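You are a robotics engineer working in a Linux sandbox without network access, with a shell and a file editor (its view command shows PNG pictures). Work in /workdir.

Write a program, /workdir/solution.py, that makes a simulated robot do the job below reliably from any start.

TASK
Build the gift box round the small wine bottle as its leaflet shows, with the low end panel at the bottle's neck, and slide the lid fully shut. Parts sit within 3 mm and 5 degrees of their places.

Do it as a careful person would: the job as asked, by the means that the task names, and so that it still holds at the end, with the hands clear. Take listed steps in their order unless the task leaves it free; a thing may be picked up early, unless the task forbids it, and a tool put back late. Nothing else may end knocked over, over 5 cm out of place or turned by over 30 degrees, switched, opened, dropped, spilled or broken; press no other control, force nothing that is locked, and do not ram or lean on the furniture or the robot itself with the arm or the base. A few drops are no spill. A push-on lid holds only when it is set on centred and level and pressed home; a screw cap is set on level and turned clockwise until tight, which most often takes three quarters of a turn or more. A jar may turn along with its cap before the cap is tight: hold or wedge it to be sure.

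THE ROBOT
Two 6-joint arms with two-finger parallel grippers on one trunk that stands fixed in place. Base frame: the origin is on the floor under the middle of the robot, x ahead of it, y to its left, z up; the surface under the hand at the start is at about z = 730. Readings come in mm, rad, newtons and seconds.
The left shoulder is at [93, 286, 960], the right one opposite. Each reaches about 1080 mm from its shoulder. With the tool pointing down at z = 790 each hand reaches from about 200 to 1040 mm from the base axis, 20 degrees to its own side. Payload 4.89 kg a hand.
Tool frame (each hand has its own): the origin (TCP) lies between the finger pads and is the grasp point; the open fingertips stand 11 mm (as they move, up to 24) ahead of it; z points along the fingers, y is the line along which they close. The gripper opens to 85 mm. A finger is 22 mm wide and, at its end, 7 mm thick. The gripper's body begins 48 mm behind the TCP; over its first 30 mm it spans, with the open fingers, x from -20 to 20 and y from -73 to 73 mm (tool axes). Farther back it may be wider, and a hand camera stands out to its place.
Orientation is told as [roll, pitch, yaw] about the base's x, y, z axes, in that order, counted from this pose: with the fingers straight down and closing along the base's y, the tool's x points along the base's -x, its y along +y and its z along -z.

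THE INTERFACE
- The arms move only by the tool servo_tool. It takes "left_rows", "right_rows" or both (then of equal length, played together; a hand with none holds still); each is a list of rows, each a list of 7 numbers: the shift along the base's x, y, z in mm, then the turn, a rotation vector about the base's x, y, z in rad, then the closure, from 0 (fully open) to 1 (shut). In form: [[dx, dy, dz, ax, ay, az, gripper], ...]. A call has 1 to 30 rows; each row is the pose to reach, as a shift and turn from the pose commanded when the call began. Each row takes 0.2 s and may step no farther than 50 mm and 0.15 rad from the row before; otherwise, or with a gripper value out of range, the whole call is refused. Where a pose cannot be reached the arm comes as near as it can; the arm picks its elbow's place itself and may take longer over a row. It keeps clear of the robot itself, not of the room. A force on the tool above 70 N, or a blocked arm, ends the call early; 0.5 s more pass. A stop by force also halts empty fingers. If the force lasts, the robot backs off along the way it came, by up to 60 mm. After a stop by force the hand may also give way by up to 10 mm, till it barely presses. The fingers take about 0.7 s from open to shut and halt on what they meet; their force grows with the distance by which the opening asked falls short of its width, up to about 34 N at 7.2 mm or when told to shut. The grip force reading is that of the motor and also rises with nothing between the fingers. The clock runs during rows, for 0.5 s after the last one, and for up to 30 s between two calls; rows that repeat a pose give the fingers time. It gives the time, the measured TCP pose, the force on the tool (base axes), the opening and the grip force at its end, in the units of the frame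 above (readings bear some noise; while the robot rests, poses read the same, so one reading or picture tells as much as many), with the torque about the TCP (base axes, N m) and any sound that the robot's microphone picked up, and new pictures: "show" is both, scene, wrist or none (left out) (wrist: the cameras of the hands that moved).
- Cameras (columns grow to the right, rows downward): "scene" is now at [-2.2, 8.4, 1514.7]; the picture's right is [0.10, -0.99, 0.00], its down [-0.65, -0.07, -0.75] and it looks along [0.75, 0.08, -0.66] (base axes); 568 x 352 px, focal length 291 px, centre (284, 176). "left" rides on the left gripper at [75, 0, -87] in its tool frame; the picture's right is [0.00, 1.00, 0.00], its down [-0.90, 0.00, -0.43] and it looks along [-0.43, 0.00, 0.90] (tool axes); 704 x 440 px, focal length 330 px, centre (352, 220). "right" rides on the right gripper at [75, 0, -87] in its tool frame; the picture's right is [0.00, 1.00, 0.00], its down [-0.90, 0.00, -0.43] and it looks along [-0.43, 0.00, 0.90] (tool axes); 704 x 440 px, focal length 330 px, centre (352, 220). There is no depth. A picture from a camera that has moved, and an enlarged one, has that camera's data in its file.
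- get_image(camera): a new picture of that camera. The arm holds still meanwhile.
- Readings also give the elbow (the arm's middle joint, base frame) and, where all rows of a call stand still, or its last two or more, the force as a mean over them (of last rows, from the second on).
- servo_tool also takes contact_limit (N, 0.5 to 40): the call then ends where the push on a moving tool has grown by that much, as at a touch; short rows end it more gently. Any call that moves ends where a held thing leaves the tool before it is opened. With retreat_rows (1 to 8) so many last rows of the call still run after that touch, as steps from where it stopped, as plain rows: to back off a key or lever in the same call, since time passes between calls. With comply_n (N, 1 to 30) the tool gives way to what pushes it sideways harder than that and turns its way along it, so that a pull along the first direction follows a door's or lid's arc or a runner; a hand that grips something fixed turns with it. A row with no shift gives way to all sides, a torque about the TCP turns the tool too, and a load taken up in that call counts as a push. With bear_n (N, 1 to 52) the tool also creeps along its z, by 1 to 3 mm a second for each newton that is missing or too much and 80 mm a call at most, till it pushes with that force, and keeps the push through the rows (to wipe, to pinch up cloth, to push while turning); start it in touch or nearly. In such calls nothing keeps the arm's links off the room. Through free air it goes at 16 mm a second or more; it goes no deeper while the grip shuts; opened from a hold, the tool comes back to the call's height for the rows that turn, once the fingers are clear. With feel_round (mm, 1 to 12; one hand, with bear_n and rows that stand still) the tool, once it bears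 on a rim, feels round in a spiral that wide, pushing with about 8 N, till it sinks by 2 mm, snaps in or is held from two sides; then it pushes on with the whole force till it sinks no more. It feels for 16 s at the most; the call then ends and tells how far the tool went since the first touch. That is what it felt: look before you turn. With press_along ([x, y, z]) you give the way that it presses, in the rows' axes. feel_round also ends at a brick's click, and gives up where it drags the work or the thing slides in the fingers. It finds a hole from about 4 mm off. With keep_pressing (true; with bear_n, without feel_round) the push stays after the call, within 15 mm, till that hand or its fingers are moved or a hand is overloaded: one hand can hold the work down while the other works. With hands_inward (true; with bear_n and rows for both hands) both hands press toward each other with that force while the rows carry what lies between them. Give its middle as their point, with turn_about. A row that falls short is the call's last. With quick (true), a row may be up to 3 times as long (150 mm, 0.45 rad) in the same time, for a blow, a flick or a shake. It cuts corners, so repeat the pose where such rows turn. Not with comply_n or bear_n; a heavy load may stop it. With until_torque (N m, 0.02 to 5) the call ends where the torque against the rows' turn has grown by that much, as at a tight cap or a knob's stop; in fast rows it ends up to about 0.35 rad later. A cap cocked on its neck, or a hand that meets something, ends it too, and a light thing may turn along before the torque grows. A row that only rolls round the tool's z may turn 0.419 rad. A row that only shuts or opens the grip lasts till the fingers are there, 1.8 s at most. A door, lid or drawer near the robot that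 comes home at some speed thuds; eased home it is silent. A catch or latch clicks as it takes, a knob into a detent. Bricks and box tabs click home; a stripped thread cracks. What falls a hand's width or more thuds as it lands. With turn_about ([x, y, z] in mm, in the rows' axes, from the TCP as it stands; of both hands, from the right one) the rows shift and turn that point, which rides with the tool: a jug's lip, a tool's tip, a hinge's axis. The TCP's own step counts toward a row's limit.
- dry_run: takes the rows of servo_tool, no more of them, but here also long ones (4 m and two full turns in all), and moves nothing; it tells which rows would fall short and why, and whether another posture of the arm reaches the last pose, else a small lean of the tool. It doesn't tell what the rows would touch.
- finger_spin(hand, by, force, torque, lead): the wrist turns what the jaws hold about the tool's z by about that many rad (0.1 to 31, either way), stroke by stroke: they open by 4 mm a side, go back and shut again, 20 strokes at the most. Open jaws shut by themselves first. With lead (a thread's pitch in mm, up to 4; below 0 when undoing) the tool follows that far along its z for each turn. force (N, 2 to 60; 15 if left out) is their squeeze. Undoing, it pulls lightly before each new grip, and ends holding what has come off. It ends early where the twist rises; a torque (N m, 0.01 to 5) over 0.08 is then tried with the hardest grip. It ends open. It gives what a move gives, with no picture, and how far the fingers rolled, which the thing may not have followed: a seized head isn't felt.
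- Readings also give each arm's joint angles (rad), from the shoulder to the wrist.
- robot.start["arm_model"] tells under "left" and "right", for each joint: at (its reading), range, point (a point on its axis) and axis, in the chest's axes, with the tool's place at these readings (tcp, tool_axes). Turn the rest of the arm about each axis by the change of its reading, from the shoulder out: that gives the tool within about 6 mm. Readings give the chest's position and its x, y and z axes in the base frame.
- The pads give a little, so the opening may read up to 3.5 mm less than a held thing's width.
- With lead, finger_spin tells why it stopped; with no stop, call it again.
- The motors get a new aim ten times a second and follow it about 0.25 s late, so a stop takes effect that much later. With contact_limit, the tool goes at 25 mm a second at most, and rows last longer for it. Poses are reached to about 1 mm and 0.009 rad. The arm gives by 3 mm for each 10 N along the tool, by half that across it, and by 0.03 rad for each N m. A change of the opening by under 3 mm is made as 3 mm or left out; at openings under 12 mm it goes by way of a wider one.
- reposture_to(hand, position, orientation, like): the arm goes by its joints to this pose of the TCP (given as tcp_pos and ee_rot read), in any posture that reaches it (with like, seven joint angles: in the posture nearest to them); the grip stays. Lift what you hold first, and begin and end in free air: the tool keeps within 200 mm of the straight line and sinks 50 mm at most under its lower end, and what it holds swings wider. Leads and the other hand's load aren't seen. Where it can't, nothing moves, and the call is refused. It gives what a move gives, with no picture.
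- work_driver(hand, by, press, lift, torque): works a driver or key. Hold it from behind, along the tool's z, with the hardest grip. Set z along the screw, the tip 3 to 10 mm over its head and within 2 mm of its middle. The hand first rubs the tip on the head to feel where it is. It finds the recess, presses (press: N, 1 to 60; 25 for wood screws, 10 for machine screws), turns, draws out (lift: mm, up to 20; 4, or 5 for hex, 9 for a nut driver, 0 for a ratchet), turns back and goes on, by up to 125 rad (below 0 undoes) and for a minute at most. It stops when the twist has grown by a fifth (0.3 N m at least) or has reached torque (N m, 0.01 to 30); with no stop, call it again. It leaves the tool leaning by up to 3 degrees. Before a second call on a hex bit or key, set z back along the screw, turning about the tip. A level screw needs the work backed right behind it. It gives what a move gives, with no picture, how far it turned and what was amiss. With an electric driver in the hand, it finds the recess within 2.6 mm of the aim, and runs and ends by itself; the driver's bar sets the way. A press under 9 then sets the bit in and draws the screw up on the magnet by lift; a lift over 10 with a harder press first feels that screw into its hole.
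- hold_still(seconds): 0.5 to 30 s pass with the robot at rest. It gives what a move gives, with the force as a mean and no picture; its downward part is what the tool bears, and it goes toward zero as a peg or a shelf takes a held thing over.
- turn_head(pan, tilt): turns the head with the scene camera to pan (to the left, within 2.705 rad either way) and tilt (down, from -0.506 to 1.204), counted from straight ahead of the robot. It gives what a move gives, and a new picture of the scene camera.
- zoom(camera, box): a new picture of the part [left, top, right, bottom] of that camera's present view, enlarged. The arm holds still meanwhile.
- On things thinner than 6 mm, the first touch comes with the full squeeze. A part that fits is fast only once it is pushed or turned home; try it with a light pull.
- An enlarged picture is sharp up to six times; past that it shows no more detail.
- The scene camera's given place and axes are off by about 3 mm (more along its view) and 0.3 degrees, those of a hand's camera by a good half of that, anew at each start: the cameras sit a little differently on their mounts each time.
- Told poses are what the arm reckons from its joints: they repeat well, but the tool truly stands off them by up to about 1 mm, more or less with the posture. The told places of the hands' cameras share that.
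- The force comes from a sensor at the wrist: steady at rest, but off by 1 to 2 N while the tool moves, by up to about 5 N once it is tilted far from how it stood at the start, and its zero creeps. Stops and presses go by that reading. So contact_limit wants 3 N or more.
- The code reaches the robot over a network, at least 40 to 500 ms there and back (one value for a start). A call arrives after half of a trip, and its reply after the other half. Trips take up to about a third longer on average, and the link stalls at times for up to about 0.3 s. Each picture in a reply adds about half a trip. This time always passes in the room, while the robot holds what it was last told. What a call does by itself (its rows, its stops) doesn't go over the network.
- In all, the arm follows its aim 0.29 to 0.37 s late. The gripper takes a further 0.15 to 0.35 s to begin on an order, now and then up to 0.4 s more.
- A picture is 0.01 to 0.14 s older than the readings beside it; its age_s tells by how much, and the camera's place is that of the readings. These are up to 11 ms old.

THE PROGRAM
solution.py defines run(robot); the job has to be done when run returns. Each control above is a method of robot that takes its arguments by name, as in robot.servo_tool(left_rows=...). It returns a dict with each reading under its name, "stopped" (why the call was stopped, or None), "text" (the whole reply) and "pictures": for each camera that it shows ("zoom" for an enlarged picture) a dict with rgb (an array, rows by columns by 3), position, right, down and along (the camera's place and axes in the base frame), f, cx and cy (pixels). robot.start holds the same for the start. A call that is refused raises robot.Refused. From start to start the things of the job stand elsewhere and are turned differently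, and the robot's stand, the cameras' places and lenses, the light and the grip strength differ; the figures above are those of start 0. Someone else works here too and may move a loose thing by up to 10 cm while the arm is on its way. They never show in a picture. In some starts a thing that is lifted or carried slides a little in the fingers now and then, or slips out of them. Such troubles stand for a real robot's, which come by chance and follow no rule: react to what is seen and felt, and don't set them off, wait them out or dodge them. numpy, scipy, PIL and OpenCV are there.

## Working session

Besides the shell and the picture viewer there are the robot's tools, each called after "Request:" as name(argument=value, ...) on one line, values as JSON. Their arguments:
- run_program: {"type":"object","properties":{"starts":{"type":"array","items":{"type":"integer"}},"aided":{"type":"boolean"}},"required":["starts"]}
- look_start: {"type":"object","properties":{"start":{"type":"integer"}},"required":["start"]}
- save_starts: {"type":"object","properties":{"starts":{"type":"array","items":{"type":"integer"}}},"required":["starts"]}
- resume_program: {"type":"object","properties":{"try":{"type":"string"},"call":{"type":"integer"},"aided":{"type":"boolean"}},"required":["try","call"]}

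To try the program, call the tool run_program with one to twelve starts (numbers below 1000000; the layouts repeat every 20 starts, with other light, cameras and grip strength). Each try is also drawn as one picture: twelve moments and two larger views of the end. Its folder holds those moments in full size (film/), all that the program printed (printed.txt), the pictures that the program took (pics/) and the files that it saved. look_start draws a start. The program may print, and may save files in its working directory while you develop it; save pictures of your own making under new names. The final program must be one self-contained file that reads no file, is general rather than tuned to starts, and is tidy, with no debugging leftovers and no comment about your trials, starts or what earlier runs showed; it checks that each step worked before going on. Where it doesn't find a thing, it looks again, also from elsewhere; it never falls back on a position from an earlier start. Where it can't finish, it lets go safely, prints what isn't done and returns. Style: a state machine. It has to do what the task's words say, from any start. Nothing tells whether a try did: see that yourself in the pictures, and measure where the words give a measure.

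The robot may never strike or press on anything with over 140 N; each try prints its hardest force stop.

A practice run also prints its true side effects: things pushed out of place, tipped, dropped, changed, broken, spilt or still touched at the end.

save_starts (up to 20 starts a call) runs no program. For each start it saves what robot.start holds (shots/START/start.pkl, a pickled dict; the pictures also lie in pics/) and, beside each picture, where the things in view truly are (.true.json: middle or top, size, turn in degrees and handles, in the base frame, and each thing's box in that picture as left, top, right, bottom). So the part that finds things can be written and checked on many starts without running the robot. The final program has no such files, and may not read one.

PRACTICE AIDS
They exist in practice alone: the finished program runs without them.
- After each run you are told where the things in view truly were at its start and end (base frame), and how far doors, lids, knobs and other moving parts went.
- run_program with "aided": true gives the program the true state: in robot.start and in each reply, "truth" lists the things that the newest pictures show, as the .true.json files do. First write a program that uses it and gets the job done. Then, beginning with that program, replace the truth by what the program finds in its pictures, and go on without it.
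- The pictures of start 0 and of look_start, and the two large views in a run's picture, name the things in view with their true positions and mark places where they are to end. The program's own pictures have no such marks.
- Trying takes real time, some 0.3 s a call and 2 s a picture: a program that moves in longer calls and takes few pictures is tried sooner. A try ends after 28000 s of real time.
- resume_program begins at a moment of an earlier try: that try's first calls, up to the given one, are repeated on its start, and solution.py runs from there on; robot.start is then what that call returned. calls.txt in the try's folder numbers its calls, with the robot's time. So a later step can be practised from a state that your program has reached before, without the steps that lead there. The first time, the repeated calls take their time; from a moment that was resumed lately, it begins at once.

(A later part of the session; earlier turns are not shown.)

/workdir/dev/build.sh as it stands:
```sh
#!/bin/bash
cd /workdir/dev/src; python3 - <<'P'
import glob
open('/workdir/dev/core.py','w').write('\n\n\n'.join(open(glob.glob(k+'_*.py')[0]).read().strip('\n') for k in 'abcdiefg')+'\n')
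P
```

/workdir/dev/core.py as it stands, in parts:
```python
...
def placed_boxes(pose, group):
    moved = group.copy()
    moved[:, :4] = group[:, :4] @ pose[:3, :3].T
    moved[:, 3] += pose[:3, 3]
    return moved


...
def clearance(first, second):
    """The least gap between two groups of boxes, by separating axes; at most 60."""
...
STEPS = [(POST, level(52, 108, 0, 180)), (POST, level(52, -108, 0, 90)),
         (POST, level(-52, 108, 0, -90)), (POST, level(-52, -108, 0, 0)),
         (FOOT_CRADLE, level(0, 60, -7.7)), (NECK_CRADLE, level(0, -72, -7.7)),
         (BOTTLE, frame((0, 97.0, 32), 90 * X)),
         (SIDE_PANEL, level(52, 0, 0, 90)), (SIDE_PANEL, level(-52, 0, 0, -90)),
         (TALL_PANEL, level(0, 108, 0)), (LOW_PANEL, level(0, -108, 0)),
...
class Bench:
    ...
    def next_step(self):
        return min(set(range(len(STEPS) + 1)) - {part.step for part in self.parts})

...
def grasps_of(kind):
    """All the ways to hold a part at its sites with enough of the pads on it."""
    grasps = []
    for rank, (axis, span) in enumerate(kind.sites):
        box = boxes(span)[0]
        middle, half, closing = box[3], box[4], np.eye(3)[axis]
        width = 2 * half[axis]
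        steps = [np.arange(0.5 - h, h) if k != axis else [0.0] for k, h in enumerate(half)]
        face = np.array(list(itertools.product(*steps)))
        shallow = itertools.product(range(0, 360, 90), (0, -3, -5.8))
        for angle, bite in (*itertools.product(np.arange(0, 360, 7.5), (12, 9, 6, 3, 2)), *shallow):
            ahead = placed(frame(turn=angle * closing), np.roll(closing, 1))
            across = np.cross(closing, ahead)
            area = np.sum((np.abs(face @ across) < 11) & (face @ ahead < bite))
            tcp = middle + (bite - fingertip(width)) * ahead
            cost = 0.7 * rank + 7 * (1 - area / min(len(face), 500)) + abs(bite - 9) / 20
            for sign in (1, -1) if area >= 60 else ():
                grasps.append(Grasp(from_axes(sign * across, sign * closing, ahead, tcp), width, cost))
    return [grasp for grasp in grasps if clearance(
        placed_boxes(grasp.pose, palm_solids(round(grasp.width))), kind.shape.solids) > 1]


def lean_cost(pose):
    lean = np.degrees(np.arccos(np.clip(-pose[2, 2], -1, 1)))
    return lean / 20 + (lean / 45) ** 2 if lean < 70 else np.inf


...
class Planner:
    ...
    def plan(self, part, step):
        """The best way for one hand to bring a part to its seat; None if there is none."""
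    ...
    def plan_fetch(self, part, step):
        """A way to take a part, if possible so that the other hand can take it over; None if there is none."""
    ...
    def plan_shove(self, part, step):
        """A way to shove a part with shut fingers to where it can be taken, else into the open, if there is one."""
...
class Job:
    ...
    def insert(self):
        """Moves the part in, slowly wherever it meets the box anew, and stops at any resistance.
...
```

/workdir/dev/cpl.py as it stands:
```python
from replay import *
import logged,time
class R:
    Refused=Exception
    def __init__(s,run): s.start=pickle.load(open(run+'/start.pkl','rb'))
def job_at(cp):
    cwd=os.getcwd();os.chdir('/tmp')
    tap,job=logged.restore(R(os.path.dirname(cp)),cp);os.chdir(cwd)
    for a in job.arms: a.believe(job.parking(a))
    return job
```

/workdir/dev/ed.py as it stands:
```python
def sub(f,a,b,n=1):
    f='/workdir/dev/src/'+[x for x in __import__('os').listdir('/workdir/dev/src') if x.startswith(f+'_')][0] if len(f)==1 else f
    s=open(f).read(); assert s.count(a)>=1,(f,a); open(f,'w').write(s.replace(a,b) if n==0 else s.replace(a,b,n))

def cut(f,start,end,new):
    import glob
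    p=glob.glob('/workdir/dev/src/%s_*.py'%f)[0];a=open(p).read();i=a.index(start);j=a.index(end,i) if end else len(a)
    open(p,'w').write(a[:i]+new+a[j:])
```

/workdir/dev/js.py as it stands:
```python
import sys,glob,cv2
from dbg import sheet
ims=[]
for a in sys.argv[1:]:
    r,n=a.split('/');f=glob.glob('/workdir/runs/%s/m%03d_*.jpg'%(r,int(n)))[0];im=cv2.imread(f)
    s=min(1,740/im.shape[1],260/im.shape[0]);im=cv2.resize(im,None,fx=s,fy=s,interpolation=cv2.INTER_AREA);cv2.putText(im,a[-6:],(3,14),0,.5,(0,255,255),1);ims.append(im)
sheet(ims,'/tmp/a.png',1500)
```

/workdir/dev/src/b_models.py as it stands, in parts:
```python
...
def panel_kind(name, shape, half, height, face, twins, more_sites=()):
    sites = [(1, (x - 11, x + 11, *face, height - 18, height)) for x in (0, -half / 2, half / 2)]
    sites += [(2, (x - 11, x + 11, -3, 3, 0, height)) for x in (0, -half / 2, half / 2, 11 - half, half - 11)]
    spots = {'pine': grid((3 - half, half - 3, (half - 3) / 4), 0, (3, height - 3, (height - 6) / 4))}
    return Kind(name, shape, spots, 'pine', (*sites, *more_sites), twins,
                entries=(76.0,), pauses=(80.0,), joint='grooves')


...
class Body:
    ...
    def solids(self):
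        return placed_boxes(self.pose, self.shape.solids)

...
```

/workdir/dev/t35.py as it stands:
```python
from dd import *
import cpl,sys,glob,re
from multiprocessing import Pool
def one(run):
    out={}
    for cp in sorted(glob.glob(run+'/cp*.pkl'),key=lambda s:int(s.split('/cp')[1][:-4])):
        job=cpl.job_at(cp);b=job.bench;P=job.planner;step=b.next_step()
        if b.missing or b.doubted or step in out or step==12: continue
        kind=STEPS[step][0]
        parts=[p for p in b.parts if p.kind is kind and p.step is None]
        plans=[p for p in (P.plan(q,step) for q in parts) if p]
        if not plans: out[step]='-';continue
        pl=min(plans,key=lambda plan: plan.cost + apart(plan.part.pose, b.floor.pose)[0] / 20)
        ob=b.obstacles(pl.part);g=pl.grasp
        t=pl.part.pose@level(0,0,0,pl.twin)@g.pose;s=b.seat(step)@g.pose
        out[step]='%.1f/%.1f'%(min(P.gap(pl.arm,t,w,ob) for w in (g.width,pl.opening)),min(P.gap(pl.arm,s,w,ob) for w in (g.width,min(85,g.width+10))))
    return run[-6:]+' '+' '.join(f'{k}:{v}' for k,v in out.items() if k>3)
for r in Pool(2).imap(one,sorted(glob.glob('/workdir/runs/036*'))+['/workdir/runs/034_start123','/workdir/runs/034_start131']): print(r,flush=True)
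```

Request:
run_program(starts=[2000,2001,2003,2005,2007,2008,2011,2014,2016,2019])

```text
start 2000: the program ran to its end; ended at 994 s after 466 calls; force stops 0; side effects: none; picture: runs/038_start2000/film.png
truly, at the start (base frame, mm): grooved walnut corner post middle [705.0, -95.0, 790.0], turned 0.0 degrees; grooved walnut corner post middle [705.0, -145.0, 790.0], turned -90.0 degrees; grooved walnut corner post middle [705.0, -195.0, 790.0], turned -90.0 degrees; grooved walnut corner post middle [705.0, -245.0, 790.0], turned -180.0 degrees; railed side panel middle [836.0, 420.0, 785.0], turned -90.0 degrees; railed side panel middle [891.0, 420.0, 785.0], turned -90.0 degrees; tall end panel middle [775.0, 356.0, 785.0], turned -90.0 degrees; low end panel middle [775.0, 484.0, 779.0], turned -90.0 degrees; bottle neck cradle middle [720.0, 356.0, 766.0], turned -90.0 degrees; bottle foot cradle middle [952.0, 361.0, 756.0], turned 122.0 degrees; small wine bottle middle [927.0, -319.0, 840.0], turned -20.0 degrees; small sliding lid middle [815.0, -166.0, 769.0], turned -90.0 degrees; teal kit board middle [820.0, 120.0, 748.0], turned -90.0 degrees; mortised gift box floor middle [835.0, 120.0, 749.0], turned -90.0 degrees
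truly, at the end (base frame, mm): grooved walnut corner post middle [887.0, 227.0, 790.0], turned 180.0 degrees; grooved walnut corner post middle [886.0, 10.0, 790.0], turned 90.0 degrees; grooved walnut corner post middle [783.0, 227.0, 790.0], turned -90.0 degrees; grooved walnut corner post middle [782.0, 11.0, 790.0], turned 0.0 degrees; railed side panel middle [881.0, 119.0, 794.0], turned 90.0 degrees; railed side panel middle [788.0, 119.0, 794.0], turned -90.0 degrees; tall end panel middle [835.0, 227.0, 794.0], turned 0.0 degrees; low end panel middle [834.0, 10.0, 788.0], turned 0.0 degrees; bottle neck cradle middle [835.0, 47.0, 767.0], turned 0.0 degrees; small wine bottle middle [835.0, 119.0, 788.0], turned 180.0 degrees; small sliding lid middle [835.0, 113.0, 831.0], turned -90.0 degrees
Setback: the corner post sticks 6 mm before its seat
Setback: the corner post sticks 5 mm before its seat
Setback: the neck cradle sticks 6 mm before its seat
Setback: the side panel has slipped out of the fingers
Setback: the low end panel has slipped out of the fingers
The gift box is built and its lid is shut.
setbacks [1, 1, 0, 0, 0, 1, 0, 0, 1, 0, 1, 0, 0] real 1619

start 2001: the program ran to its end; ended at 814 s after 428 calls; force stops 0; side effects: none; picture: runs/038_start2001/film.png
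truly, at the start (base frame, mm): grooved walnut corner post middle [605.0, -95.0, 790.0], turned 0.0 degrees; grooved walnut corner post middle [605.0, -145.0, 790.0], turned -90.0 degrees; grooved walnut corner post middle [605.0, -195.0, 790.0], turned -90.0 degrees; grooved walnut corner post middle [605.0, -245.0, 790.0], turned -180.0 degrees; railed side panel middle [736.0, 420.0, 785.0], turned -90.0 degrees; railed side panel middle [791.0, 420.0, 785.0], turned -90.0 degrees; tall end panel middle [675.0, 356.0, 785.0], turned -90.0 degrees; low end panel middle [675.0, 484.0, 779.0], turned -90.0 degrees; bottle neck cradle middle [620.0, 356.0, 766.0], turned -90.0 degrees; bottle foot cradle middle [548.0, 511.0, 744.0], turned 97.0 degrees; small wine bottle middle [808.0, -300.0, 840.0], turned 78.0 degrees; small sliding lid middle [715.0, -166.0, 769.0], turned -90.0 degrees; teal kit board middle [720.0, 120.0, 748.0], turned -90.0 degrees; mortised gift box floor middle [735.0, 120.0, 749.0], turned -90.0 degrees; gift box leaflet middle [989.0, 345.0, 863.0], turned -90.0 degrees; ice pail leaflet middle [989.0, -105.0, 863.0], turned -90.0 degrees
truly, at the end (base frame, mm): grooved walnut corner post middle [788.0, 228.0, 790.0], turned 180.0 degrees; grooved walnut corner post middle [787.0, 12.0, 790.0], turned 90.0 degrees; grooved walnut corner post middle [683.0, 228.0, 790.0], turned -90.0 degrees; grooved walnut corner post middle [683.0, 12.0, 790.0], turned 0.0 degrees; railed side panel middle [782.0, 120.0, 794.0], turned 90.0 degrees; railed side panel middle [688.0, 120.0, 794.0], turned -90.0 degrees; tall end panel middle [735.0, 228.0, 794.0], turned 0.0 degrees; low end panel middle [735.0, 12.0, 788.0], turned -180.0 degrees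; bottle neck cradle middle [736.0, 48.0, 767.0], turned 0.0 degrees; bottle foot cradle middle [736.0, 180.0, 762.0], turned 0.0 degrees; small wine bottle middle [736.0, 120.0, 788.0], turned -1.0 degrees; small sliding lid middle [736.0, 114.0, 831.0], turned -90.0 degrees
Setback: the corner post sticks 6 mm before its seat
Setback: the corner post sticks 5 mm before its seat
Setback: the neck cradle has slipped out of the fingers
Setback: the side panel has slipped out of the fingers
The gift box is built and its lid is shut.
setbacks [0, 0, 2, 0, 0, 1, 0, 0, 1, 0, 0, 0, 0] real 1359

start 2003: the program ran to its end; ended at 978 s after 444 calls; force stops 0; side effects: none; picture: runs/038_start2003/film.png
truly, at the start (base frame, mm): grooved walnut corner post middle [605.0, -95.0, 790.0], turned 0.0 degrees; grooved walnut corner post middle [605.0, -145.0, 790.0], turned -90.0 degrees; grooved walnut corner post middle [605.0, -195.0, 790.0], turned -90.0 degrees; grooved walnut corner post middle [605.0, -245.0, 790.0], turned -180.0 degrees; railed side panel middle [736.0, 420.0, 785.0], turned -90.0 degrees; railed side panel middle [791.0, 420.0, 785.0], turned -90.0 degrees; tall end panel middle [675.0, 356.0, 785.0], turned -90.0 degrees; low end panel middle [675.0, 484.0, 779.0], turned -90.0 degrees; bottle neck cradle middle [620.0, 356.0, 766.0], turned -90.0 degrees; bottle foot cradle middle [568.0, 161.0, 756.0], turned -30.0 degrees; small wine bottle middle [804.0, -204.0, 840.0], turned -6.0 degrees; small sliding lid middle [715.0, -166.0, 769.0], turned -90.0 degrees; teal kit board middle [720.0, 120.0, 748.0], turned -90.0 degrees; mortised gift box floor middle [735.0, 120.0, 749.0], turned -90.0 degrees; ice pail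 leaflet middle [989.0, -105.0, 863.0], turned -90.0 degrees; gift box leaflet middle [989.0, 345.0, 863.0], turned -90.0 degrees
truly, at the end (base frame, mm): grooved walnut corner post middle [786.0, 228.0, 790.0], turned -180.0 degrees; grooved walnut corner post middle [787.0, 11.0, 790.0], turned 90.0 degrees; grooved walnut corner post middle [683.0, 227.0, 790.0], turned -90.0 degrees; grooved walnut corner post middle [683.0, 11.0, 790.0], turned 0.0 degrees; railed side panel middle [782.0, 120.0, 794.0], turned 90.0 degrees; railed side panel middle [688.0, 119.0, 794.0], turned -90.0 degrees; tall end panel middle [734.0, 228.0, 794.0], turned 0.0 degrees; low end panel middle [735.0, 11.0, 788.0], turned -180.0 degrees; bottle neck cradle middle [735.0, 47.0, 767.0], turned 0.0 degrees; bottle foot cradle middle [735.0, 179.0, 762.0], turned 0.0 degrees; small wine bottle middle [735.0, 120.0, 788.0], turned 180.0 degrees; small sliding lid middle [735.0, 114.0, 831.0], turned -90.0 degrees
Setback: the corner post sticks 6 mm before its seat
Setback: the corner post has slipped out of the fingers
Setback: the corner post has slipped out of the fingers
Setback: the low end panel has slipped out of the fingers
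The gift box is built and its lid is shut.
setbacks [1, 1, 0, 1, 0, 0, 0, 0, 0, 0, 1, 0, 0] real 1523

start 2005: the program ran to its end; ended at 1031 s after 464 calls; force stops 0; side effects: none; picture: runs/038_start2005/film.png
truly, at the start (base frame, mm): grooved walnut corner post middle [555.0, -195.0, 790.0], turned 0.0 degrees; grooved walnut corner post middle [555.0, -245.0, 790.0], turned -90.0 degrees; grooved walnut corner post middle [555.0, -295.0, 790.0], turned -90.0 degrees; grooved walnut corner post middle [555.0, -345.0, 790.0], turned -180.0 degrees; railed side panel middle [686.0, 320.0, 785.0], turned -90.0 degrees; railed side panel middle [741.0, 320.0, 785.0], turned -90.0 degrees; tall end panel middle [625.0, 256.0, 785.0], turned -90.0 degrees; low end panel middle [625.0, 384.0, 779.0], turned -90.0 degrees; bottle neck cradle middle [570.0, 256.0, 766.0], turned -90.0 degrees; bottle foot cradle middle [495.0, 433.0, 734.0], turned 78.0 degrees; small wine bottle middle [682.0, -549.0, 756.0], turned 0.0 degrees; small sliding lid middle [665.0, -266.0, 769.0], turned -90.0 degrees; gift box leaflet middle [939.0, 245.0, 863.0], turned -90.0 degrees; teal kit board middle [670.0, 20.0, 748.0], turned -90.0 degrees; ice pail leaflet middle [939.0, -205.0, 863.0], turned -90.0 degrees; mortised gift box floor middle [685.0, 20.0, 749.0], turned -90.0 degrees
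truly, at the end (base frame, mm): grooved walnut corner post middle [737.0, 128.0, 790.0], turned 180.0 degrees; grooved walnut corner post middle [736.0, -89.0, 790.0], turned 90.0 degrees; grooved walnut corner post middle [634.0, 128.0, 790.0], turned -90.0 degrees; grooved walnut corner post middle [632.0, -88.0, 790.0], turned 0.0 degrees; railed side panel middle [732.0, 20.0, 794.0], turned 90.0 degrees; railed side panel middle [638.0, 20.0, 794.0], turned -91.0 degrees; tall end panel middle [686.0, 128.0, 794.0], turned 0.0 degrees; low end panel middle [684.0, -88.0, 788.0], turned 0.0 degrees; bottle neck cradle middle [684.0, -52.0, 767.0], turned 180.0 degrees; bottle foot cradle middle [685.0, 80.0, 762.0], turned 0.0 degrees; small wine bottle middle [685.0, 20.0, 788.0], turned 0.0 degrees; small sliding lid middle [685.0, 14.0, 831.0], turned -91.0 degrees
Setback: the corner post sticks 6 mm before its seat
Setback: the corner post has slipped out of the fingers
Setback: the foot cradle sticks 7 mm before its seat
Setback: the foot cradle sticks 7 mm before its seat
Setback: the side panel has slipped out of the fingers
The gift box is built and its lid is shut.
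setbacks [0, 1, 0, 1, 2, 0, 0, 0, 1, 0, 0, 0, 0] real 1609

start 2007: the program ran to its end; ended at 1001 s after 491 calls; force stops 0; side effects: none; picture: runs/038_start2007/film.png
truly, at the start (base frame, mm): grooved walnut corner post middle [755.0, -145.0, 790.0], turned 0.0 degrees; grooved walnut corner post middle [755.0, -195.0, 790.0], turned -90.0 degrees; grooved walnut corner post middle [755.0, -245.0, 790.0], turned -90.0 degrees; grooved walnut corner post middle [755.0, -295.0, 790.0], turned -180.0 degrees; railed side panel middle [886.0, 370.0, 785.0], turned -90.0 degrees; railed side panel middle [941.0, 370.0, 785.0], turned -90.0 degrees; tall end panel middle [825.0, 306.0, 785.0], turned -90.0 degrees; low end panel middle [825.0, 434.0, 779.0], turned -90.0 degrees; bottle neck cradle middle [770.0, 306.0, 766.0], turned -90.0 degrees; bottle foot cradle middle [996.0, 333.0, 756.0], turned -104.0 degrees; small wine bottle middle [993.0, -322.0, 840.0], turned -164.0 degrees; small sliding lid middle [865.0, -216.0, 769.0], turned -90.0 degrees; teal kit board middle [870.0, 70.0, 748.0], turned -90.0 degrees
truly, at the end (base frame, mm): grooved walnut corner post middle [938.0, -38.0, 790.0], turned 90.0 degrees; grooved walnut corner post middle [940.0, 178.0, 790.0], turned 180.0 degrees; grooved walnut corner post middle [836.0, 179.0, 790.0], turned -90.0 degrees; grooved walnut corner post middle [834.0, -37.0, 790.0], turned -1.0 degrees; railed side panel middle [934.0, 71.0, 794.0], turned 90.0 degrees; railed side panel middle [840.0, 72.0, 794.0], turned -90.0 degrees; tall end panel middle [888.0, 179.0, 794.0], turned 0.0 degrees; low end panel middle [886.0, -38.0, 788.0], turned 180.0 degrees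; small wine bottle middle [887.0, 71.0, 788.0], turned 179.0 degrees; small sliding lid middle [887.0, 65.0, 831.0], turned -90.0 degrees
Setback: the corner post sticks 5 mm before its seat
Setback: the side panel has slipped out of the fingers
Setback: the side panel lay in a tight spot
Setback: the fingers have missed the side panel
Setback: the corner post seems to have been knocked out of place
Setback: the corner post does not sit in its place
Setback: the lid has slipped out of the fingers
The gift box is built and its lid is shut.
setbacks [0, 0, 0, 1, 0, 0, 0, 0, 6, 0, 0, 1, 0] real 1624

start 2008: the program ran to its end; ended at 841 s after 409 calls; force stops 0; side effects: none; picture: runs/038_start2008/film.png
truly, at the start (base frame, mm): grooved walnut corner post middle [655.0, -145.0, 790.0], turned 0.0 degrees; grooved walnut corner post middle [655.0, -195.0, 790.0], turned -90.0 degrees; grooved walnut corner post middle [655.0, -245.0, 790.0], turned -90.0 degrees; grooved walnut corner post middle [655.0, -295.0, 790.0], turned -180.0 degrees; railed side panel middle [786.0, 370.0, 785.0], turned -90.0 degrees; railed side panel middle [841.0, 370.0, 785.0], turned -90.0 degrees; tall end panel middle [725.0, 306.0, 785.0], turned -90.0 degrees; low end panel middle [725.0, 434.0, 779.0], turned -90.0 degrees; bottle neck cradle middle [670.0, 306.0, 766.0], turned -90.0 degrees; bottle foot cradle middle [621.0, 230.0, 756.0], turned -111.0 degrees; small wine bottle middle [878.0, -346.0, 840.0], turned -146.0 degrees; small sliding lid middle [765.0, -216.0, 769.0], turned -90.0 degrees; teal kit board middle [770.0, 70.0, 748.0], turned -90.0 degrees; mortised gift box floor middle [785.0, 70.0, 749.0], turned -90.0 degrees
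truly, at the end (base frame, mm): grooved walnut corner post middle [837.0, 178.0, 790.0], turned 179.0 degrees; grooved walnut corner post middle [837.0, -38.0, 790.0], turned 90.0 degrees; grooved walnut corner post middle [733.0, 179.0, 790.0], turned -90.0 degrees; grooved walnut corner post middle [733.0, -37.0, 790.0], turned 0.0 degrees; railed side panel middle [832.0, 71.0, 794.0], turned 90.0 degrees; railed side panel middle [738.0, 71.0, 794.0], turned -90.0 degrees; tall end panel middle [785.0, 179.0, 794.0], turned 0.0 degrees; low end panel middle [785.0, -38.0, 788.0], turned 180.0 degrees; bottle neck cradle middle [785.0, -1.0, 767.0], turned 0.0 degrees; bottle foot cradle middle [785.0, 130.0, 762.0], turned 180.0 degrees; small wine bottle middle [785.0, 70.0, 788.0], turned 180.0 degrees; small sliding lid middle [785.0, 65.0, 831.0], turned -90.0 degrees
Setback: the corner post sticks 6 mm before its seat
Setback: the neck cradle has slipped out of the fingers
Setback: the bottle has slipped out of the fingers
The gift box is built and its lid is shut.
setbacks [0, 0, 0, 1, 0, 1, 1, 0, 0, 0, 0, 0, 0] real 1339

start 2011: the program ran to its end; ended at 1236 s after 524 calls; force stops 0; side effects: none; picture: runs/038_start2011/film.png
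truly, at the start (base frame, mm): grooved walnut corner post middle [555.0, -145.0, 790.0], turned 0.0 degrees; grooved walnut corner post middle [555.0, -195.0, 790.0], turned -90.0 degrees; grooved walnut corner post middle [555.0, -245.0, 790.0], turned -90.0 degrees; grooved walnut corner post middle [555.0, -295.0, 790.0], turned -180.0 degrees; railed side panel middle [686.0, 370.0, 785.0], turned -90.0 degrees; railed side panel middle [741.0, 370.0, 785.0], turned -90.0 degrees; tall end panel middle [625.0, 306.0, 785.0], turned -90.0 degrees; low end panel middle [625.0, 434.0, 779.0], turned -90.0 degrees; bottle neck cradle middle [570.0, 306.0, 766.0], turned -90.0 degrees; bottle foot cradle middle [570.0, 545.0, 734.0], turned 165.0 degrees; small wine bottle middle [770.0, -367.0, 840.0], turned -90.0 degrees; small sliding lid middle [665.0, -216.0, 769.0], turned -90.0 degrees; ice pail leaflet middle [939.0, -155.0, 863.0], turned -90.0 degrees; mortised gift box floor middle [685.0, 70.0, 749.0], turned -90.0 degrees; gift box leaflet middle [938.0, 315.0, 863.0], turned -90.0 degrees; teal kit board middle [670.0, 70.0, 748.0], turned -90.0 degrees
truly, at the end (base frame, mm): grooved walnut corner post middle [737.0, 178.0, 790.0], turned 180.0 degrees; grooved walnut corner post middle [736.0, -38.0, 790.0], turned 90.0 degrees; grooved walnut corner post middle [633.0, 179.0, 790.0], turned -90.0 degrees; grooved walnut corner post middle [632.0, -37.0, 790.0], turned 0.0 degrees; railed side panel middle [731.0, 71.0, 794.0], turned 90.0 degrees; railed side panel middle [638.0, 71.0, 794.0], turned -90.0 degrees; tall end panel middle [685.0, 179.0, 794.0], turned -1.0 degrees; low end panel middle [684.0, -38.0, 788.0], turned 180.0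 degrees; bottle neck cradle middle [685.0, -1.0, 767.0], turned 180.0 degrees; bottle foot cradle middle [685.0, 130.0, 762.0], turned 0.0 degrees; small wine bottle middle [685.0, 71.0, 788.0], turned 0.0 degrees; small sliding lid middle [685.0, 65.0, 831.0], turned -91.0 degrees
Setback: the corner post sticks 8 mm before its seat
Setback: the corner post sticks 6 mm before its seat
Setback: the corner post sticks 6 mm before its seat
Setback: the fingers have missed the foot cradle
Setback: the neck cradle has slipped out of the fingers
Setback: the side panel has slipped out of the fingers
Setback: the lid has slipped out of the fingers
Setback: the lid has slipped out of the fingers
The gift box is built and its lid is shut.
setbacks [1, 1, 0, 1, 1, 1, 0, 0, 1, 0, 0, 2, 0] real 1793

start 2014: the program ran to its end; ended at 1346 s after 593 calls; force stops 0; side effects: none; picture: runs/038_start2014/film.png
truly, at the start (base frame, mm): grooved walnut corner post middle [655.0, -295.0, 790.0], turned 0.0 degrees; grooved walnut corner post middle [655.0, -345.0, 790.0], turned -90.0 degrees; grooved walnut corner post middle [655.0, -395.0, 790.0], turned -90.0 degrees; grooved walnut corner post middle [655.0, -445.0, 790.0], turned -180.0 degrees; railed side panel middle [786.0, 220.0, 785.0], turned -90.0 degrees; railed side panel middle [841.0, 220.0, 785.0], turned -90.0 degrees; tall end panel middle [725.0, 156.0, 785.0], turned -90.0 degrees; low end panel middle [725.0, 284.0, 779.0], turned -90.0 degrees; bottle neck cradle middle [670.0, 156.0, 766.0], turned -90.0 degrees; bottle foot cradle middle [597.0, 222.0, 744.0], turned 84.0 degrees; small wine bottle middle [880.0, -420.0, 840.0], turned -5.0 degrees; small sliding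 lid middle [765.0, -366.0, 769.0], turned -90.0 degrees; teal kit board middle [770.0, -80.0, 748.0], turned -90.0 degrees; gift box leaflet middle [1039.0, 145.0, 863.0], turned -90.0 degrees; mortised gift box floor middle [785.0, -80.0, 749.0], turned -90.0 degrees
truly, at the end (base frame, mm): grooved walnut corner post middle [836.0, 28.0, 790.0], turned -180.0 degrees; grooved walnut corner post middle [837.0, -188.0, 790.0], turned 90.0 degrees; grooved walnut corner post middle [732.0, 28.0, 790.0], turned -90.0 degrees; grooved walnut corner post middle [733.0, -188.0, 790.0], turned 0.0 degrees; railed side panel middle [738.0, -80.0, 794.0], turned -90.0 degrees; railed side panel middle [831.0, -79.0, 794.0], turned 90.0 degrees; tall end panel middle [785.0, 28.0, 794.0], turned 0.0 degrees; low end panel middle [785.0, -188.0, 788.0], turned -180.0 degrees; small wine bottle middle [785.0, -80.0, 788.0], turned 180.0 degrees; small sliding lid middle [785.0, -85.0, 831.0], turned -90.0 degrees
Setback: the side panel has slipped out of the fingers
Setback: the corner post seems to have been knocked out of place
Setback: the corner post does not sit in its place
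Setback: the hands cannot pass the corner post
Setback: the fingers have missed the side panel
Setback: the side panel has slipped out of the fingers
The gift box is built and its lid is shut.
setbacks [1, 0, 0, 0, 0, 0, 0, 3, 2, 0, 0, 0, 0] real 2014

start 2016: the program ran to its end; ended at 1276 s after 580 calls; force stops 0; side effects: none; picture: runs/038_start2016/film.png
truly, at the start (base frame, mm): grooved walnut corner post middle [605.0, -295.0, 790.0], turned 0.0 degrees; grooved walnut corner post middle [605.0, -345.0, 790.0], turned -90.0 degrees; grooved walnut corner post middle [605.0, -395.0, 790.0], turned -90.0 degrees; grooved walnut corner post middle [605.0, -445.0, 790.0], turned -180.0 degrees; railed side panel middle [736.0, 220.0, 785.0], turned -90.0 degrees; railed side panel middle [791.0, 220.0, 785.0], turned -90.0 degrees; tall end panel middle [675.0, 156.0, 785.0], turned -90.0 degrees; low end panel middle [675.0, 284.0, 779.0], turned -90.0 degrees; bottle neck cradle middle [620.0, 156.0, 766.0], turned -90.0 degrees; bottle foot cradle middle [840.0, 68.0, 756.0], turned 86.0 degrees; small wine bottle middle [835.0, -459.0, 840.0], turned -132.0 degrees; small sliding lid middle [715.0, -366.0, 769.0], turned -90.0 degrees; teal kit board middle [720.0, -80.0, 748.0], turned -90.0 degrees; ice pail leaflet middle [989.0, -305.0, 863.0], turned -90.0 degrees; mortised gift box floor middle [735.0, -80.0, 749.0], turned -90.0 degrees
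truly, at the end (base frame, mm): grooved walnut corner post middle [787.0, 28.0, 790.0], turned 180.0 degrees; grooved walnut corner post middle [786.0, -188.0, 790.0], turned 90.0 degrees; grooved walnut corner post middle [683.0, 28.0, 790.0], turned -90.0 degrees; grooved walnut corner post middle [682.0, -188.0, 790.0], turned 0.0 degrees; railed side panel middle [781.0, -79.0, 794.0], turned 90.0 degrees; railed side panel middle [688.0, -80.0, 794.0], turned -90.0 degrees; tall end panel middle [181.0, 79.0, 50.0], turned 30.0 degrees; low end panel middle [675.0, 284.0, 779.0], turned -90.0 degrees; bottle neck cradle middle [734.0, -152.0, 767.0], turned 0.0 degrees; small wine bottle middle [735.0, -80.0, 788.0], turned 0.0 degrees; small sliding lid middle [715.0, -366.0, 769.0], turned -90.0 degrees; gift box leaflet middle [989.0, 145.0, 863.0], turned -90.0 degrees
Setback: the corner post sticks 6 mm before its seat
Setback: the tall end panel has slipped out of the fingers
Setback: no hand can get at the tall end panel
Setback: the tall end panel is not to be found
setbacks [0, 1, 0, 0, 0, 0, 0, 0, 0, 15, 0, 0, 0] real 1896

start 2019: the program ran to its end; ended at 718 s after 321 calls; force stops 0; side effects: none; picture: runs/038_start2019/film.png
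truly, at the start (base frame, mm): grooved walnut corner post middle [655.0, -245.0, 790.0], turned 0.0 degrees; grooved walnut corner post middle [655.0, -295.0, 790.0], turned -90.0 degrees; grooved walnut corner post middle [655.0, -345.0, 790.0], turned -90.0 degrees; grooved walnut corner post middle [655.0, -395.0, 790.0], turned -180.0 degrees; railed side panel middle [786.0, 270.0, 785.0], turned -90.0 degrees; railed side panel middle [841.0, 270.0, 785.0], turned -90.0 degrees; tall end panel middle [725.0, 206.0, 785.0], turned -90.0 degrees; low end panel middle [725.0, 334.0, 779.0], turned -90.0 degrees; bottle neck cradle middle [670.0, 206.0, 766.0], turned -90.0 degrees; bottle foot cradle middle [582.0, 336.0, 734.0], turned 121.0 degrees; small wine bottle middle [805.0, -609.0, 756.0], turned 179.0 degrees; small sliding lid middle [765.0, -316.0, 769.0], turned -90.0 degrees
truly, at the end (base frame, mm): grooved walnut corner post middle [838.0, 73.0, 791.0], turned -180.0 degrees; grooved walnut corner post middle [837.0, -138.0, 790.0], turned 90.0 degrees; grooved walnut corner post middle [733.0, 78.0, 790.0], turned -89.0 degrees; grooved walnut corner post middle [733.0, -138.0, 790.0], turned 0.0 degrees; railed side panel middle [847.0, 113.0, 776.0], turned -172.0 degrees; railed side panel middle [841.0, 270.0, 785.0], turned -90.0 degrees; tall end panel middle [725.0, 206.0, 785.0], turned -90.0 degrees; low end panel middle [725.0, 334.0, 779.0], turned -90.0 degrees; bottle neck cradle middle [786.0, -102.0, 767.0], turned 180.0 degrees; bottle foot cradle middle [785.0, 30.0, 762.0], turned 0.0 degrees; small wine bottle middle [785.0, -30.0, 788.0], turned -180.0 degrees; small sliding lid middle [765.0, -316.0, 769.0], turned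 -90.0 degrees; teal kit board middle [770.0, -30.0, 748.0], turned -90.0 degrees; mortised gift box floor middle [785.0, -30.0, 749.0], turned -90.0 degrees; gift box leaflet middle [1039.0, 195.0, 863.0], turned -90.0 degrees
Setback: the corner post sticks 6 mm before its seat
Setback: the neck cradle has slipped out of the fingers
Setback: the side panel has slipped out of the fingers
Setback: no hand can get at the side panel
Setback: no hand can get at the side panel
Setback: no hand can get at the side panel
setbacks [1, 0, 0, 0, 0, 1, 0, 13, 0, 0, 0, 0, 0] real 1065
```

```bash
cd /workdir/dev; python3 brief.py 038_start2016 | head -14 | cut -c1-130; python3 brief.py 038_start2019 | cut -c1-130; python3 brief.py 038_start2011 038_start2014 038_start2007 | grep -v locate | cut -c1-120
```

```text
== 038_start2016
  search 0 24  9 locate 4 bottle [ 838.4 -459.2 840. ] [-0. 0. 1.] -139 96.66 8.5s
  search 0 24  10 locate 4 bottle [ 838.5 -459.6 840. ] [-0. 0. 1.] 16 113.89 6.3s
  insert 1 96  SETBACK the corner post sticks 6 mm before its seat
  choose 5 184  plan bottle right cost 7.4 [ 0. 6. 84.] [ 0. -0.7 -0.7] w 52.0 72.0 True
  approach 6 184  35 loose d [-1. 1.6 0.4] [-0. -0.6 -5.8] sup [0.71, 0.85] 0.8
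  align 7 217  40 held d [-0.3 1.5 -2.8] [3. 0.4 0. ] sup [0.84, 0.91, 0.91] 0.89
  carry 9 279 hud, thud']
  carry 9 279  FORCED DROP tall end panel 8 [-67.4 181.9 136.6]
  carry 9 279  SETBACK the tall end panel has slipped out of the fingers
  search 9 282  54 locate 4 tall end panel [485.3 155.5 779.8] [ 0.1 1. -0.1] -11 12.02 5.6s
  search 9 282  55 locate 4 tall end panel [ 487.1 -218.9 780.8] [ 0.4 0.5 -0.7] -72 14.63 5.7s
  search 9 282  56 locate 3 tall end panel [676.9 -9.4 803.1] [ 0. 0. -1.] -89 43.0 8.6s
  search 9 282  57 locate 4 tall end panel [684.9 -9.8 794.7] [0. 0. 1.] -90 38.96 9.9s
== 038_start2019
  insert 0 67  SETBACK the corner post sticks 6 mm before its seat
  choose 3 137  plan foot cradle left cost 4.4 [ 0. -13.2 19. ] [0. 1. 0.] w 70.0 85.0 False
  carry 5 179  FORCED DROP neck cradle 12 [-25.1 -6.6 123.9]
  carry 5 179  SETBACK the neck cradle has slipped out of the fingers
  search 5 182  38 locate 4 neck cradle [629.4 -8.6 746. ] [-0.1 1. -0. ] -175 247.84 7.0s
  choose 5 199  plan neck cradle left cost 5.6 [ 0. 18.8 26. ] [ 0. -1. 0.] w 44.0 64.0 False
  offer 5 206  40 held d [-0.5 -0.1 -0.5] [-2.8 -0.3 0.1] sup [0.82, 0.85, 0.86] 0.85
  carry 7 257  FORCED DROP side panel 9 [ 57.7 218.2 146.2]
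  carry 7 257  SETBACK the side panel has slipped out of the fingers
  search 7 260  52 locate 4 side panel [846.6 114.1 778.2] [-0.1 0.5 -0.8] -171 191.12 12.5s
  search 7 260  53 locate 4 side panel [846.4 112.5 776.8] [-0.1 0.6 -0.8] -172 404.95 9.2s
  choose 7 289  SETBACK no hand can get at the side panel
  search 7 289  58 locate 4 side panel [846.2 112.6 776.8] [-0.1 0.6 -0.8] -172 346.68 15.4s
  choose 7 305  SETBACK no hand can get at the side panel
  search 7 305  63 locate 4 side panel [846.2 112.6 777. ] [-0.1 0.6 -0.8] -172 378.38 8.4s
  choose 7 321  SETBACK no hand can get at the side panel
  end choose 7 321
== 038_start2011
  insert 0 67  SETBACK the corner post sticks 8 mm before its seat
  insert 1 95  SETBACK the corner post sticks 6 mm before its seat
  insert 3 140  SETBACK the corner post sticks 6 mm before its seat
  choose 3 157  plan foot cradle left cost 4.4 [ 0. 13.2 19. ] [ 0. -1. 0.] w 70.0 85.0 False
  grip 4 162  SETBACK the fingers have missed the foot cradle
  choose 4 182  plan foot cradle left cost 4.4 [ 0. 13.2 19. ] [ 0. -1. 0.] w 70.0 85.0 False
  carry 5 221 13 (left hand): the held thing left the tool; th
  carry 5 221  SETBACK the neck cradle has slipped out of the fingers
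  choose 5 257  plan bottle right cost 7.7 [ 0. 6.7 83.2] [ 0. -0.8 -0.6] w 52.0 72.0 True
  approach 6 259  50 loose d [ 0.1 -0.2 -0.2] [-0.1 -0.2 -3.2] sup [0.68, 0.88] 0.8
  carry 8 319  FORCED DROP side panel 3 [ 39.8 254.1 146.3]
  carry 8 319  SETBACK the side panel has slipped out of the fingers
  carry 11 444  FORCED DROP lid 1 [ -30.1 -272.7 74.5]
  carry 11 444  SETBACK the lid has slipped out of the fingers
  lift 11 469 6 (right hand): the held thing left the tool; th
  lift 11 469  SETBACK the lid has slipped out of the fingers
  end finish 12 522
== 038_start2014
  choose 5 164  plan bottle right cost 7.1 [ 0. 6. 84.] [ 0. -0.7 -0.7] w 52.0 72.0 True
  carry 7 190  FORCED DROP side panel 14 [ 79.9 150.1 146.3]
  carry 7 190  SETBACK the side panel has slipped out of the fingers
  choose 7 209  plan side panel left cost 7.4 [-51.5 -5.3 38. ] [0. 1. 0.] w 76.0 85.0 False
  offer 7 215  43 held d [ 0.1 -3.2 -2.3] [-1.6 -2.7 3.1] sup [0.59, 0.84, 0.94] 0.87
  align 7 234  47 old 0 d [ 6.5 -0.5 0.9] [ 0.7 10.8 0.1] 0.3
  align 7 234  SETBACK the corner post seems to have been knocked out of place
  review 7 239
  review 7 239  48 seated d [ 0.9 -0.1 4.4] [0.5 1.1 0. ] sup [0.15, 0.34] 0.3
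  review 7 239  SETBACK the corner post does not sit in its place
  choose 0 280  plan corner post left cost 27.7 [20.2 0. 55.6] [-1. 0. 0.3] w 18.0 28.0 False
  offer 0 287  SETBACK the hands cannot pass the corner post
  choose 0 309  plan corner post left cost 6.3 [17.9 0. 38. ] [-1. 0. -0.] w 18.0 38.0 False
  choose 7 378  plan side panel right cost 8.0 [-50. -9.4 67.3] [0. 1. 0.] w 17.299999999999997 37.3 False
  approach 8 380  76 loose d [-0.6 -0. -0.8] [-1.8 -1.9 -0.2] sup [0.65, 0.92] 0.87
  grip 8 383  SETBACK the fingers have missed the side panel
  choose 8 403  plan side panel right cost 4.0 [ -0. -11.3 38. ] [0. 1. 0.] w 76.0 85.0 False
  carry 8 421 hud']
  carry 8 421  FORCED DROP side panel 11 [-129.3 20.1 147.8]
  carry 8 421  SETBACK the side panel has slipped out of the fingers
  choose 8 441  plan side panel left cost 5.0 [-50.4 -8.3 38. ] [-0.1 1. 0. ] w 76.0 85.0 False
  choose 9 523  plan low end panel left cost 7.8 [17.5 0. 65.3] [ 0.5 0. -0.9] w 6.0 26.0 True
  inspect 10 552  106 old 1 d [ 2.1 0.1 -0.4] [0.1 3. 0.3] 0.6
  inspect 10 552  107 old 3 d [ 1.8 0.1 -0. ] [-0.2 2.4 0.6] 0.61
  inspect 10 552  109 old 6 d [ 0.8 1.8 -0.2] [0.5 0. 0.4] 0.64
  end finish 12 591
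== 038_start2007
  choose 1 94  plan corner post right cost 6.5 [ 0. -6. 71.3] [ 0. 0.5 -0.9] w 18.0 38.0 True
  insert 3 122  SETBACK the corner post sticks 5 mm before its seat
  choose 5 173  plan bottle right cost 8.8 [ 0. 6. 84.] [ 0. -0.7 -0.7] w 52.0 72.0 True
  choose 6 194  plan side panel left cost 8.3 [59. 5. 80.] [-0.5 0. -0.9] w 16.0 36.0 True
  carry 8 236  FORCED DROP side panel 13 [-38. 25. 146.9]
  carry 8 236  SETBACK the side panel has slipped out of the fingers
  choose 8 256  plan side panel left cost 303.0 [-120.3 -10.3 41.8] [ 0.1 0.6 -0.8] w 0.0 0.0 True [ -4.4 -24.6 -0. ]
  shove 8 256  SETBACK the side panel lay in a tight spot
  choose 8 278  plan side panel left cost 14.6 [50. -9.4 67.3] [0. 1. 0.] w 17.299999999999997 37.3 False
  approach 8 278  54 loose d [ 0.3 -0.4 -0.1] [ 2.6 -0.6 -0.4] sup [0.93, 0.82] 0.85
  grip 8 282  SETBACK the fingers have missed the side panel
  choose 8 303  plan side panel left cost 11.1 [-60.6 5. 78.9] [ 0.6 0. -0.8] w 16.0 22.0 True
  align 8 310  62 old 2 d [-4.2 -0. 1.3] [ 0.3 -6.1 -0.1] 0.89
  align 8 310  SETBACK the corner post seems to have been knocked out of place
  review 8 315
  review 8 315  63 seated d [-3.8 -0. 0.8] [-0. -6.1 0.1] sup [0.95, 0.82] 0.87
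  review 8 315  SETBACK the corner post does not sit in its place
  choose 8 319  plan corner post right cost 8.5 [ 0. -6. 71.3] [ 0. 0.5 -0.9] w 18.0 38.0 True
  inspect 2 333  67 old 0 d [-2. -0.1 1.9] [ 0.4 -3.3 -0.4] 0.83
  inspect 2 333  69 old 6 d [0. 1.2 0.6] [-0.2 0. 0. ] 0.79
  inspect 8 360  73 old 6 d [0.5 1.2 0.6] [-0.3 0. -0. ] 0.82
  inspect 9 392  80 old 6 d [0.2 1.3 0.5] [-0.2 0. 0.1] 0.8
  inspect 10 424  86 old 6 d [0.2 1.4 0.6] [-0.2 0. -0. ] 0.86
  carry 11 435  FORCED DROP lid 1 [ -28.7 -270.9 76. ]
  carry 11 435  SETBACK the lid has slipped out of the fingers
  end finish 12 489
```

```bash
cd /workdir/dev; for r in 2011 2014 2007; do grep -B7 'SETBACK the fingers have missed' ../runs/038_start$r/log.txt | grep -v '^      [be] ' | cut -c1-140; done; python3 js.py 038_start2019/53 038_start2014/76 038_start2007/54 038_start2011/30
```

```text
   30 loose d [ 0.2 -0.2  0. ] [0.4 0.2 0.2] sup [0.99, 0.98] 0.99 at [570.8 546.1 734. ] 0.1s
grip step 4 call 162 t 375 real 497
     f [572.8 550.5 747. ] [0.9 0.  0.1] [ 2. 10. -1.]
  SETBACK the fingers have missed the foot cradle
   76 loose d [-0.6 -0.  -0.8] [-1.8 -1.9 -0.2] sup [0.65, 0.92] 0.87 at [ 718.3 -561.4  739.6] 0.2s
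grip step 8 call 383 t 888 real 1331
   ! 384 stopped in row 12 (right hand): the force on the tool changed by as much as was asked; the commanded pose now lies on th []
     f [ 664.4 -547.5  775.1] [0.1 0.4 2.9] [-2. 12.  1.]
  SETBACK the fingers have missed the side panel
   54 loose d [ 0.3 -0.4 -0.1] [ 2.6 -0.6 -0.4] sup [0.93, 0.82] 0.85 at [858.2 141.5 795.3] 0.2s
grip step 8 call 282 t 601 real 910
   ! 283 stopped in row 15 (left hand): the force on the tool changed by as much as was asked; the commanded pose now lies on the []
     f [843.   91.1 827.2] [1.3 3.3 2.2] [-11.  16. -52.]
  SETBACK the fingers have missed the side panel
```

View /tmp/a.png

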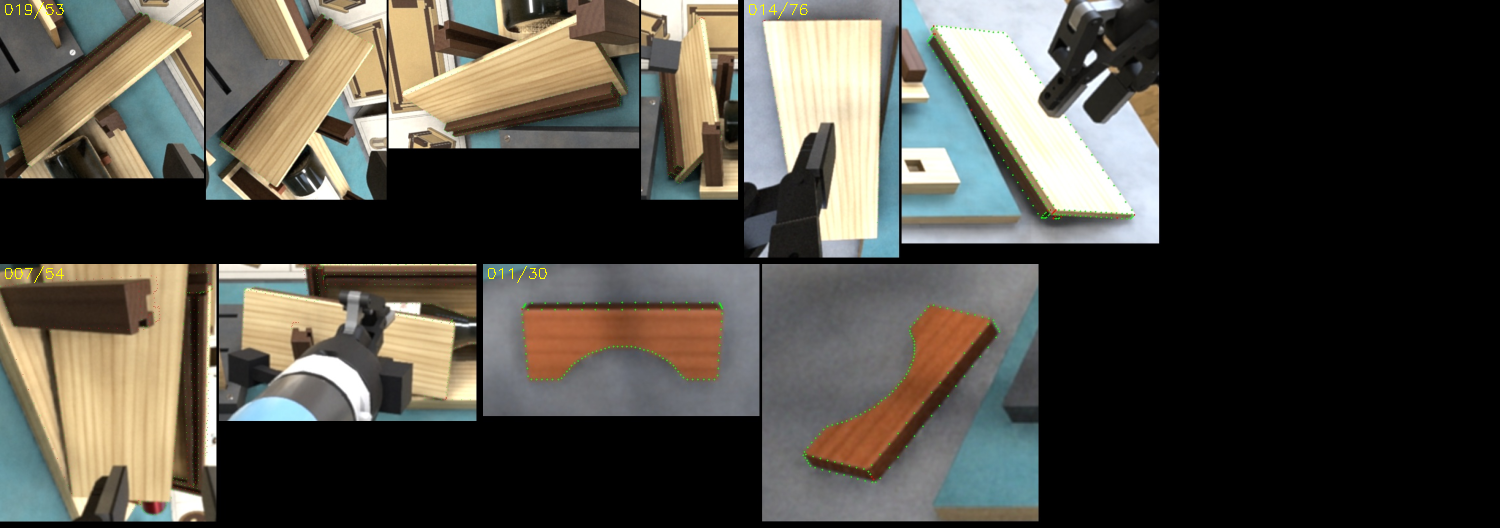

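```bash
cd /workdir/dev; export OMP_NUM_THREADS=1; cat > t36.py <<'E'
from dd import *
import cpl,time,sys
for k in dict.fromkeys(k for k,_ in STEPS): t=time.time();print(k.name,len(grasps_of(k)),round(time.time()-t,1),end='; ')
print()
for a in sys.argv[1:]:
    job=cpl.job_at(f'/workdir/runs/{a}.pkl');b=job.bench;P=job.planner;step=b.next_step();kind=STEPS[step][0]
    for p in [p for p in b.parts if p.kind is kind and p.step is None]:
        t=time.time();pl=P.plan(p,step) or P.plan_fetch(p,step) or P.plan_shove(p,step)
        print(a,p.middle,pl and (pl.arm.name,round(pl.cost,1),pl.grasp.pose[:3,3],pl.grasp.pose[:3,2],pl.grasp.width,pl.direct,pl.shove),round(time.time()-t,1))
E
python3 t36.py; python3 - <<'E'
from ed import *
sub('b',"""11 - half, half - 11)]
""","""11 - half, half - 11)]
    sites += [(1, (x - 11, x + 11, -3, 3, 0, 18)) for x in (0, -half / 2, half / 2)]
    sites += [(1, (s * (half - 18), s * half, -3, 3, 14, 36)) for s in (-1, 1)]
""")
cut('f',"    return [grasp for grasp in grasps if clearance(","\n\ndef lean_cost","""
    def gap(grasp, solids):
        return clearance(placed_boxes(grasp.pose, solids(round(grasp.width))), kind.shape.solids)

    return [grasp for grasp in grasps if gap(grasp, palm_solids) > 1 and gap(grasp, finger_solids) > -0.6]
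""")
E
bash build.sh; python3 t36.py 038_start2019/cp289 038_start2014/cp378 038_start2007/cp256 038_start2007/cp278; python3 t35.py | cut -c1-100
```

```text
corner post 2608 0.4; foot cradle 3112 0.5; neck cradle 1892 0.3; bottle 550 0.2; side panel 2480 0.7; tall end panel 2814 0.5; low end panel 3024 0.5; lid 284 0.1; 
corner post 2608 0.7; foot cradle 3052 0.8; neck cradle 1892 0.5; bottle 550 0.3; side panel 3168 1.3; tall end panel 4308 1.3; low end panel 4912 1.3; lid 100 0.1; 
038_start2019/cp289 [839.3 269.4 785. ] ('left', np.float64(2.7), array([51.5,  5. , 82. ]), array([ 0.,  0., -1.]), np.float64(16.0), True, None) 0.3
038_start2014/cp378 [ 718.9 -561.4  740.4] ('right', np.float64(8.1), array([ -0. , -14.3,  38. ]), array([0., 1., 0.]), np.float64(76.0), False, None) 0.7
038_start2007/cp256 [865.1 168.7 797.9] ('left', np.float64(303.0), array([-120.3,  -10.3,   41.8]), array([ 0.1,  0.6, -0.8]), 0.0, True, array([ -4.4, -24.6,  -0. ])) 3.7
038_start2007/cp278 [857.9 141.9 795.4] ('left', np.float64(303.8), array([-117.7,  -12.9,   59.1]), array([-0. ,  0.7, -0.7]), 0.0, True, array([ -4.9, -24.5,  -0. ])) 3.1
t31417 4:8.4/2.3 5:4.7/5.0 6:15.6/23.0 7:15.0/8.5 8:38.0/8.5 9:36.0/3.0 10:26.4/2.5 11:7.5/8.3
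500018 4:- 5:6.0/5.5 6:16.6/23.0 7:14.9/8.5 8:38.0/8.5 9:36.0/3.0 10:19.1/3.9 11:7.5/8.3
rt7000 4:3.9/3.4 5:6.0/5.5 6:51.1/15.8 7:15.0/8.5 8:38.0/8.5 9:36.0/3.0 10:29.0/4.1 11:6.1/6.9
rt7001 4:4.0/8.3 5:6.0/5.5 6:49.1/15.8 7:15.0/8.5 8:38.0/8.5 9:36.0/3.0 10:29.0/3.6 11:7.5/8.3
rt7003 4:10.0/2.3 5:6.0/5.5 6:40.0/15.8 7:15.0/8.5 8:38.0/8.5 9:36.0/3.0 10:29.0/3.6 11:7.5/8.3
rt7004 4:10.0/2.3 5:6.0/5.5 6:40.6/15.8 7:15.0/8.5 8:38.0/8.5 9:36.0/3.0 10:27.6/3.2 11:7.5/8.3
rt7006 4:- 5:6.0/5.5 6:45.4/12.3 7:14.9/8.5 8:38.0/8.5 9:36.0/3.0 10:19.1/3.9 11:7.5/8.3
rt7008 4:3.1/5.3 5:6.0/5.5 6:44.1/15.8 7:15.0/8.5 8:38.0/8.5 9:36.0/3.0 10:29.0/3.6 11:7.5/8.3
rt7009 4:10.0/2.3 5:6.0/5.5 6:43.1/15.8 7:15.0/8.5 8:38.0/8.5 9:36.0/3.0 10:27.6/3.2 11:7.5/8.3
rt7011 4:- 5:6.0/5.5 6:43.5/15.8 7:15.0/8.5 8:38.0/8.5 9:36.0/3.0 10:29.0/3.6 11:7.5/8.3
860010 4:3.5/6.9 5:4.7/5.0 6:45.7/12.3 7:4.9/8.0 8:38.0/8.5 9:36.0/3.0 10:18.8/3.4 11:6.1/6.9
999987 4:6.7/3.9 5:5.5/5.8 6:43.8/12.3 7:10.7/8.0 8:38.0/8.5 9:36.0/3.0 10:28.0/4.8 11:6.1/6.9
art123 4:10.0/2.3 5:6.0/5.5 6:40.0/15.8 7:15.0/8.5 8:38.0/8.5 9:36.0/3.0 10:29.0/3.6 11:7.5/8.3
art131 4:- 5:6.0/5.5 6:41.1/15.8 7:15.0/8.5 8:38.0/8.5 9:36.0/3.0 10:29.0/3.6 11:7.5/8.3
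```

```bash
cd /workdir/dev; export OMP_NUM_THREADS=1; sed -i 's/P=job.planner;step=/P=job.planner;b.parts+=b.missing;b.missing=[];step=/; /^for k in dict/d' t36.py; python3 t36.py 038_start2019/cp289 038_start2019/cp305; ls ../runs/038_start2019/cp2*; ls ../runs/032_start11[34568]/cp2[6-9]*
```

```text
038_start2019/cp289 [839.3 269.4 785. ] ('left', np.float64(2.7), array([51.5,  5. , 82. ]), array([ 0.,  0., -1.]), np.float64(16.0), True, None) 1.7
038_start2019/cp289 [846.4 112.5 776.8] ('right', np.float64(12.0), array([-49.6,   0. ,  -5.8]), array([-0.1,  0. ,  1. ]), np.float64(6.0), False, None) 0.8
038_start2019/cp305 [839.3 269.4 785. ] ('left', np.float64(2.7), array([51.5,  5. , 82. ]), array([ 0.,  0., -1.]), np.float64(16.0), True, None) 0.3
038_start2019/cp305 [846.2 112.6 776.8] ('right', np.float64(12.0), array([-49.6,   0. ,  -5.8]), array([-0.1,  0. ,  1. ]), np.float64(6.0), False, None) 0.8
../runs/038_start2019/cp231.pkl
../runs/038_start2019/cp24.pkl
../runs/038_start2019/cp249.pkl
../runs/038_start2019/cp260.pkl
../runs/038_start2019/cp289.pkl
../runs/032_start113/cp265.pkl
../runs/032_start113/cp298.pkl
../runs/032_start114/cp265.pkl
../runs/032_start114/cp269.pkl
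../runs/032_start114/cp280.pkl
../runs/032_start115/cp262.pkl
../runs/032_start115/cp273.pkl
../runs/032_start115/cp295.pkl
../runs/032_start116/cp261.pkl
../runs/032_start116/cp270.pkl
../runs/032_start116/cp299.pkl
../runs/032_start118/cp262.pkl
```

```bash
cd /workdir; cat > dev/rs.sh <<'E'
#!/bin/bash
cat > /workdir/solution.py <<F
import sys; sys.path.insert(0,'/workdir/dev'); import logged
def run(robot): logged.run(robot, lambda job,n: job.setbacks[job.step]>12 or job.step>=${3:-99}, cp='/workdir/runs/$1/cp$2.pkl')
F
E
bash dev/rs.sh 038_start2019 260 9
```

```text
(no output)
```

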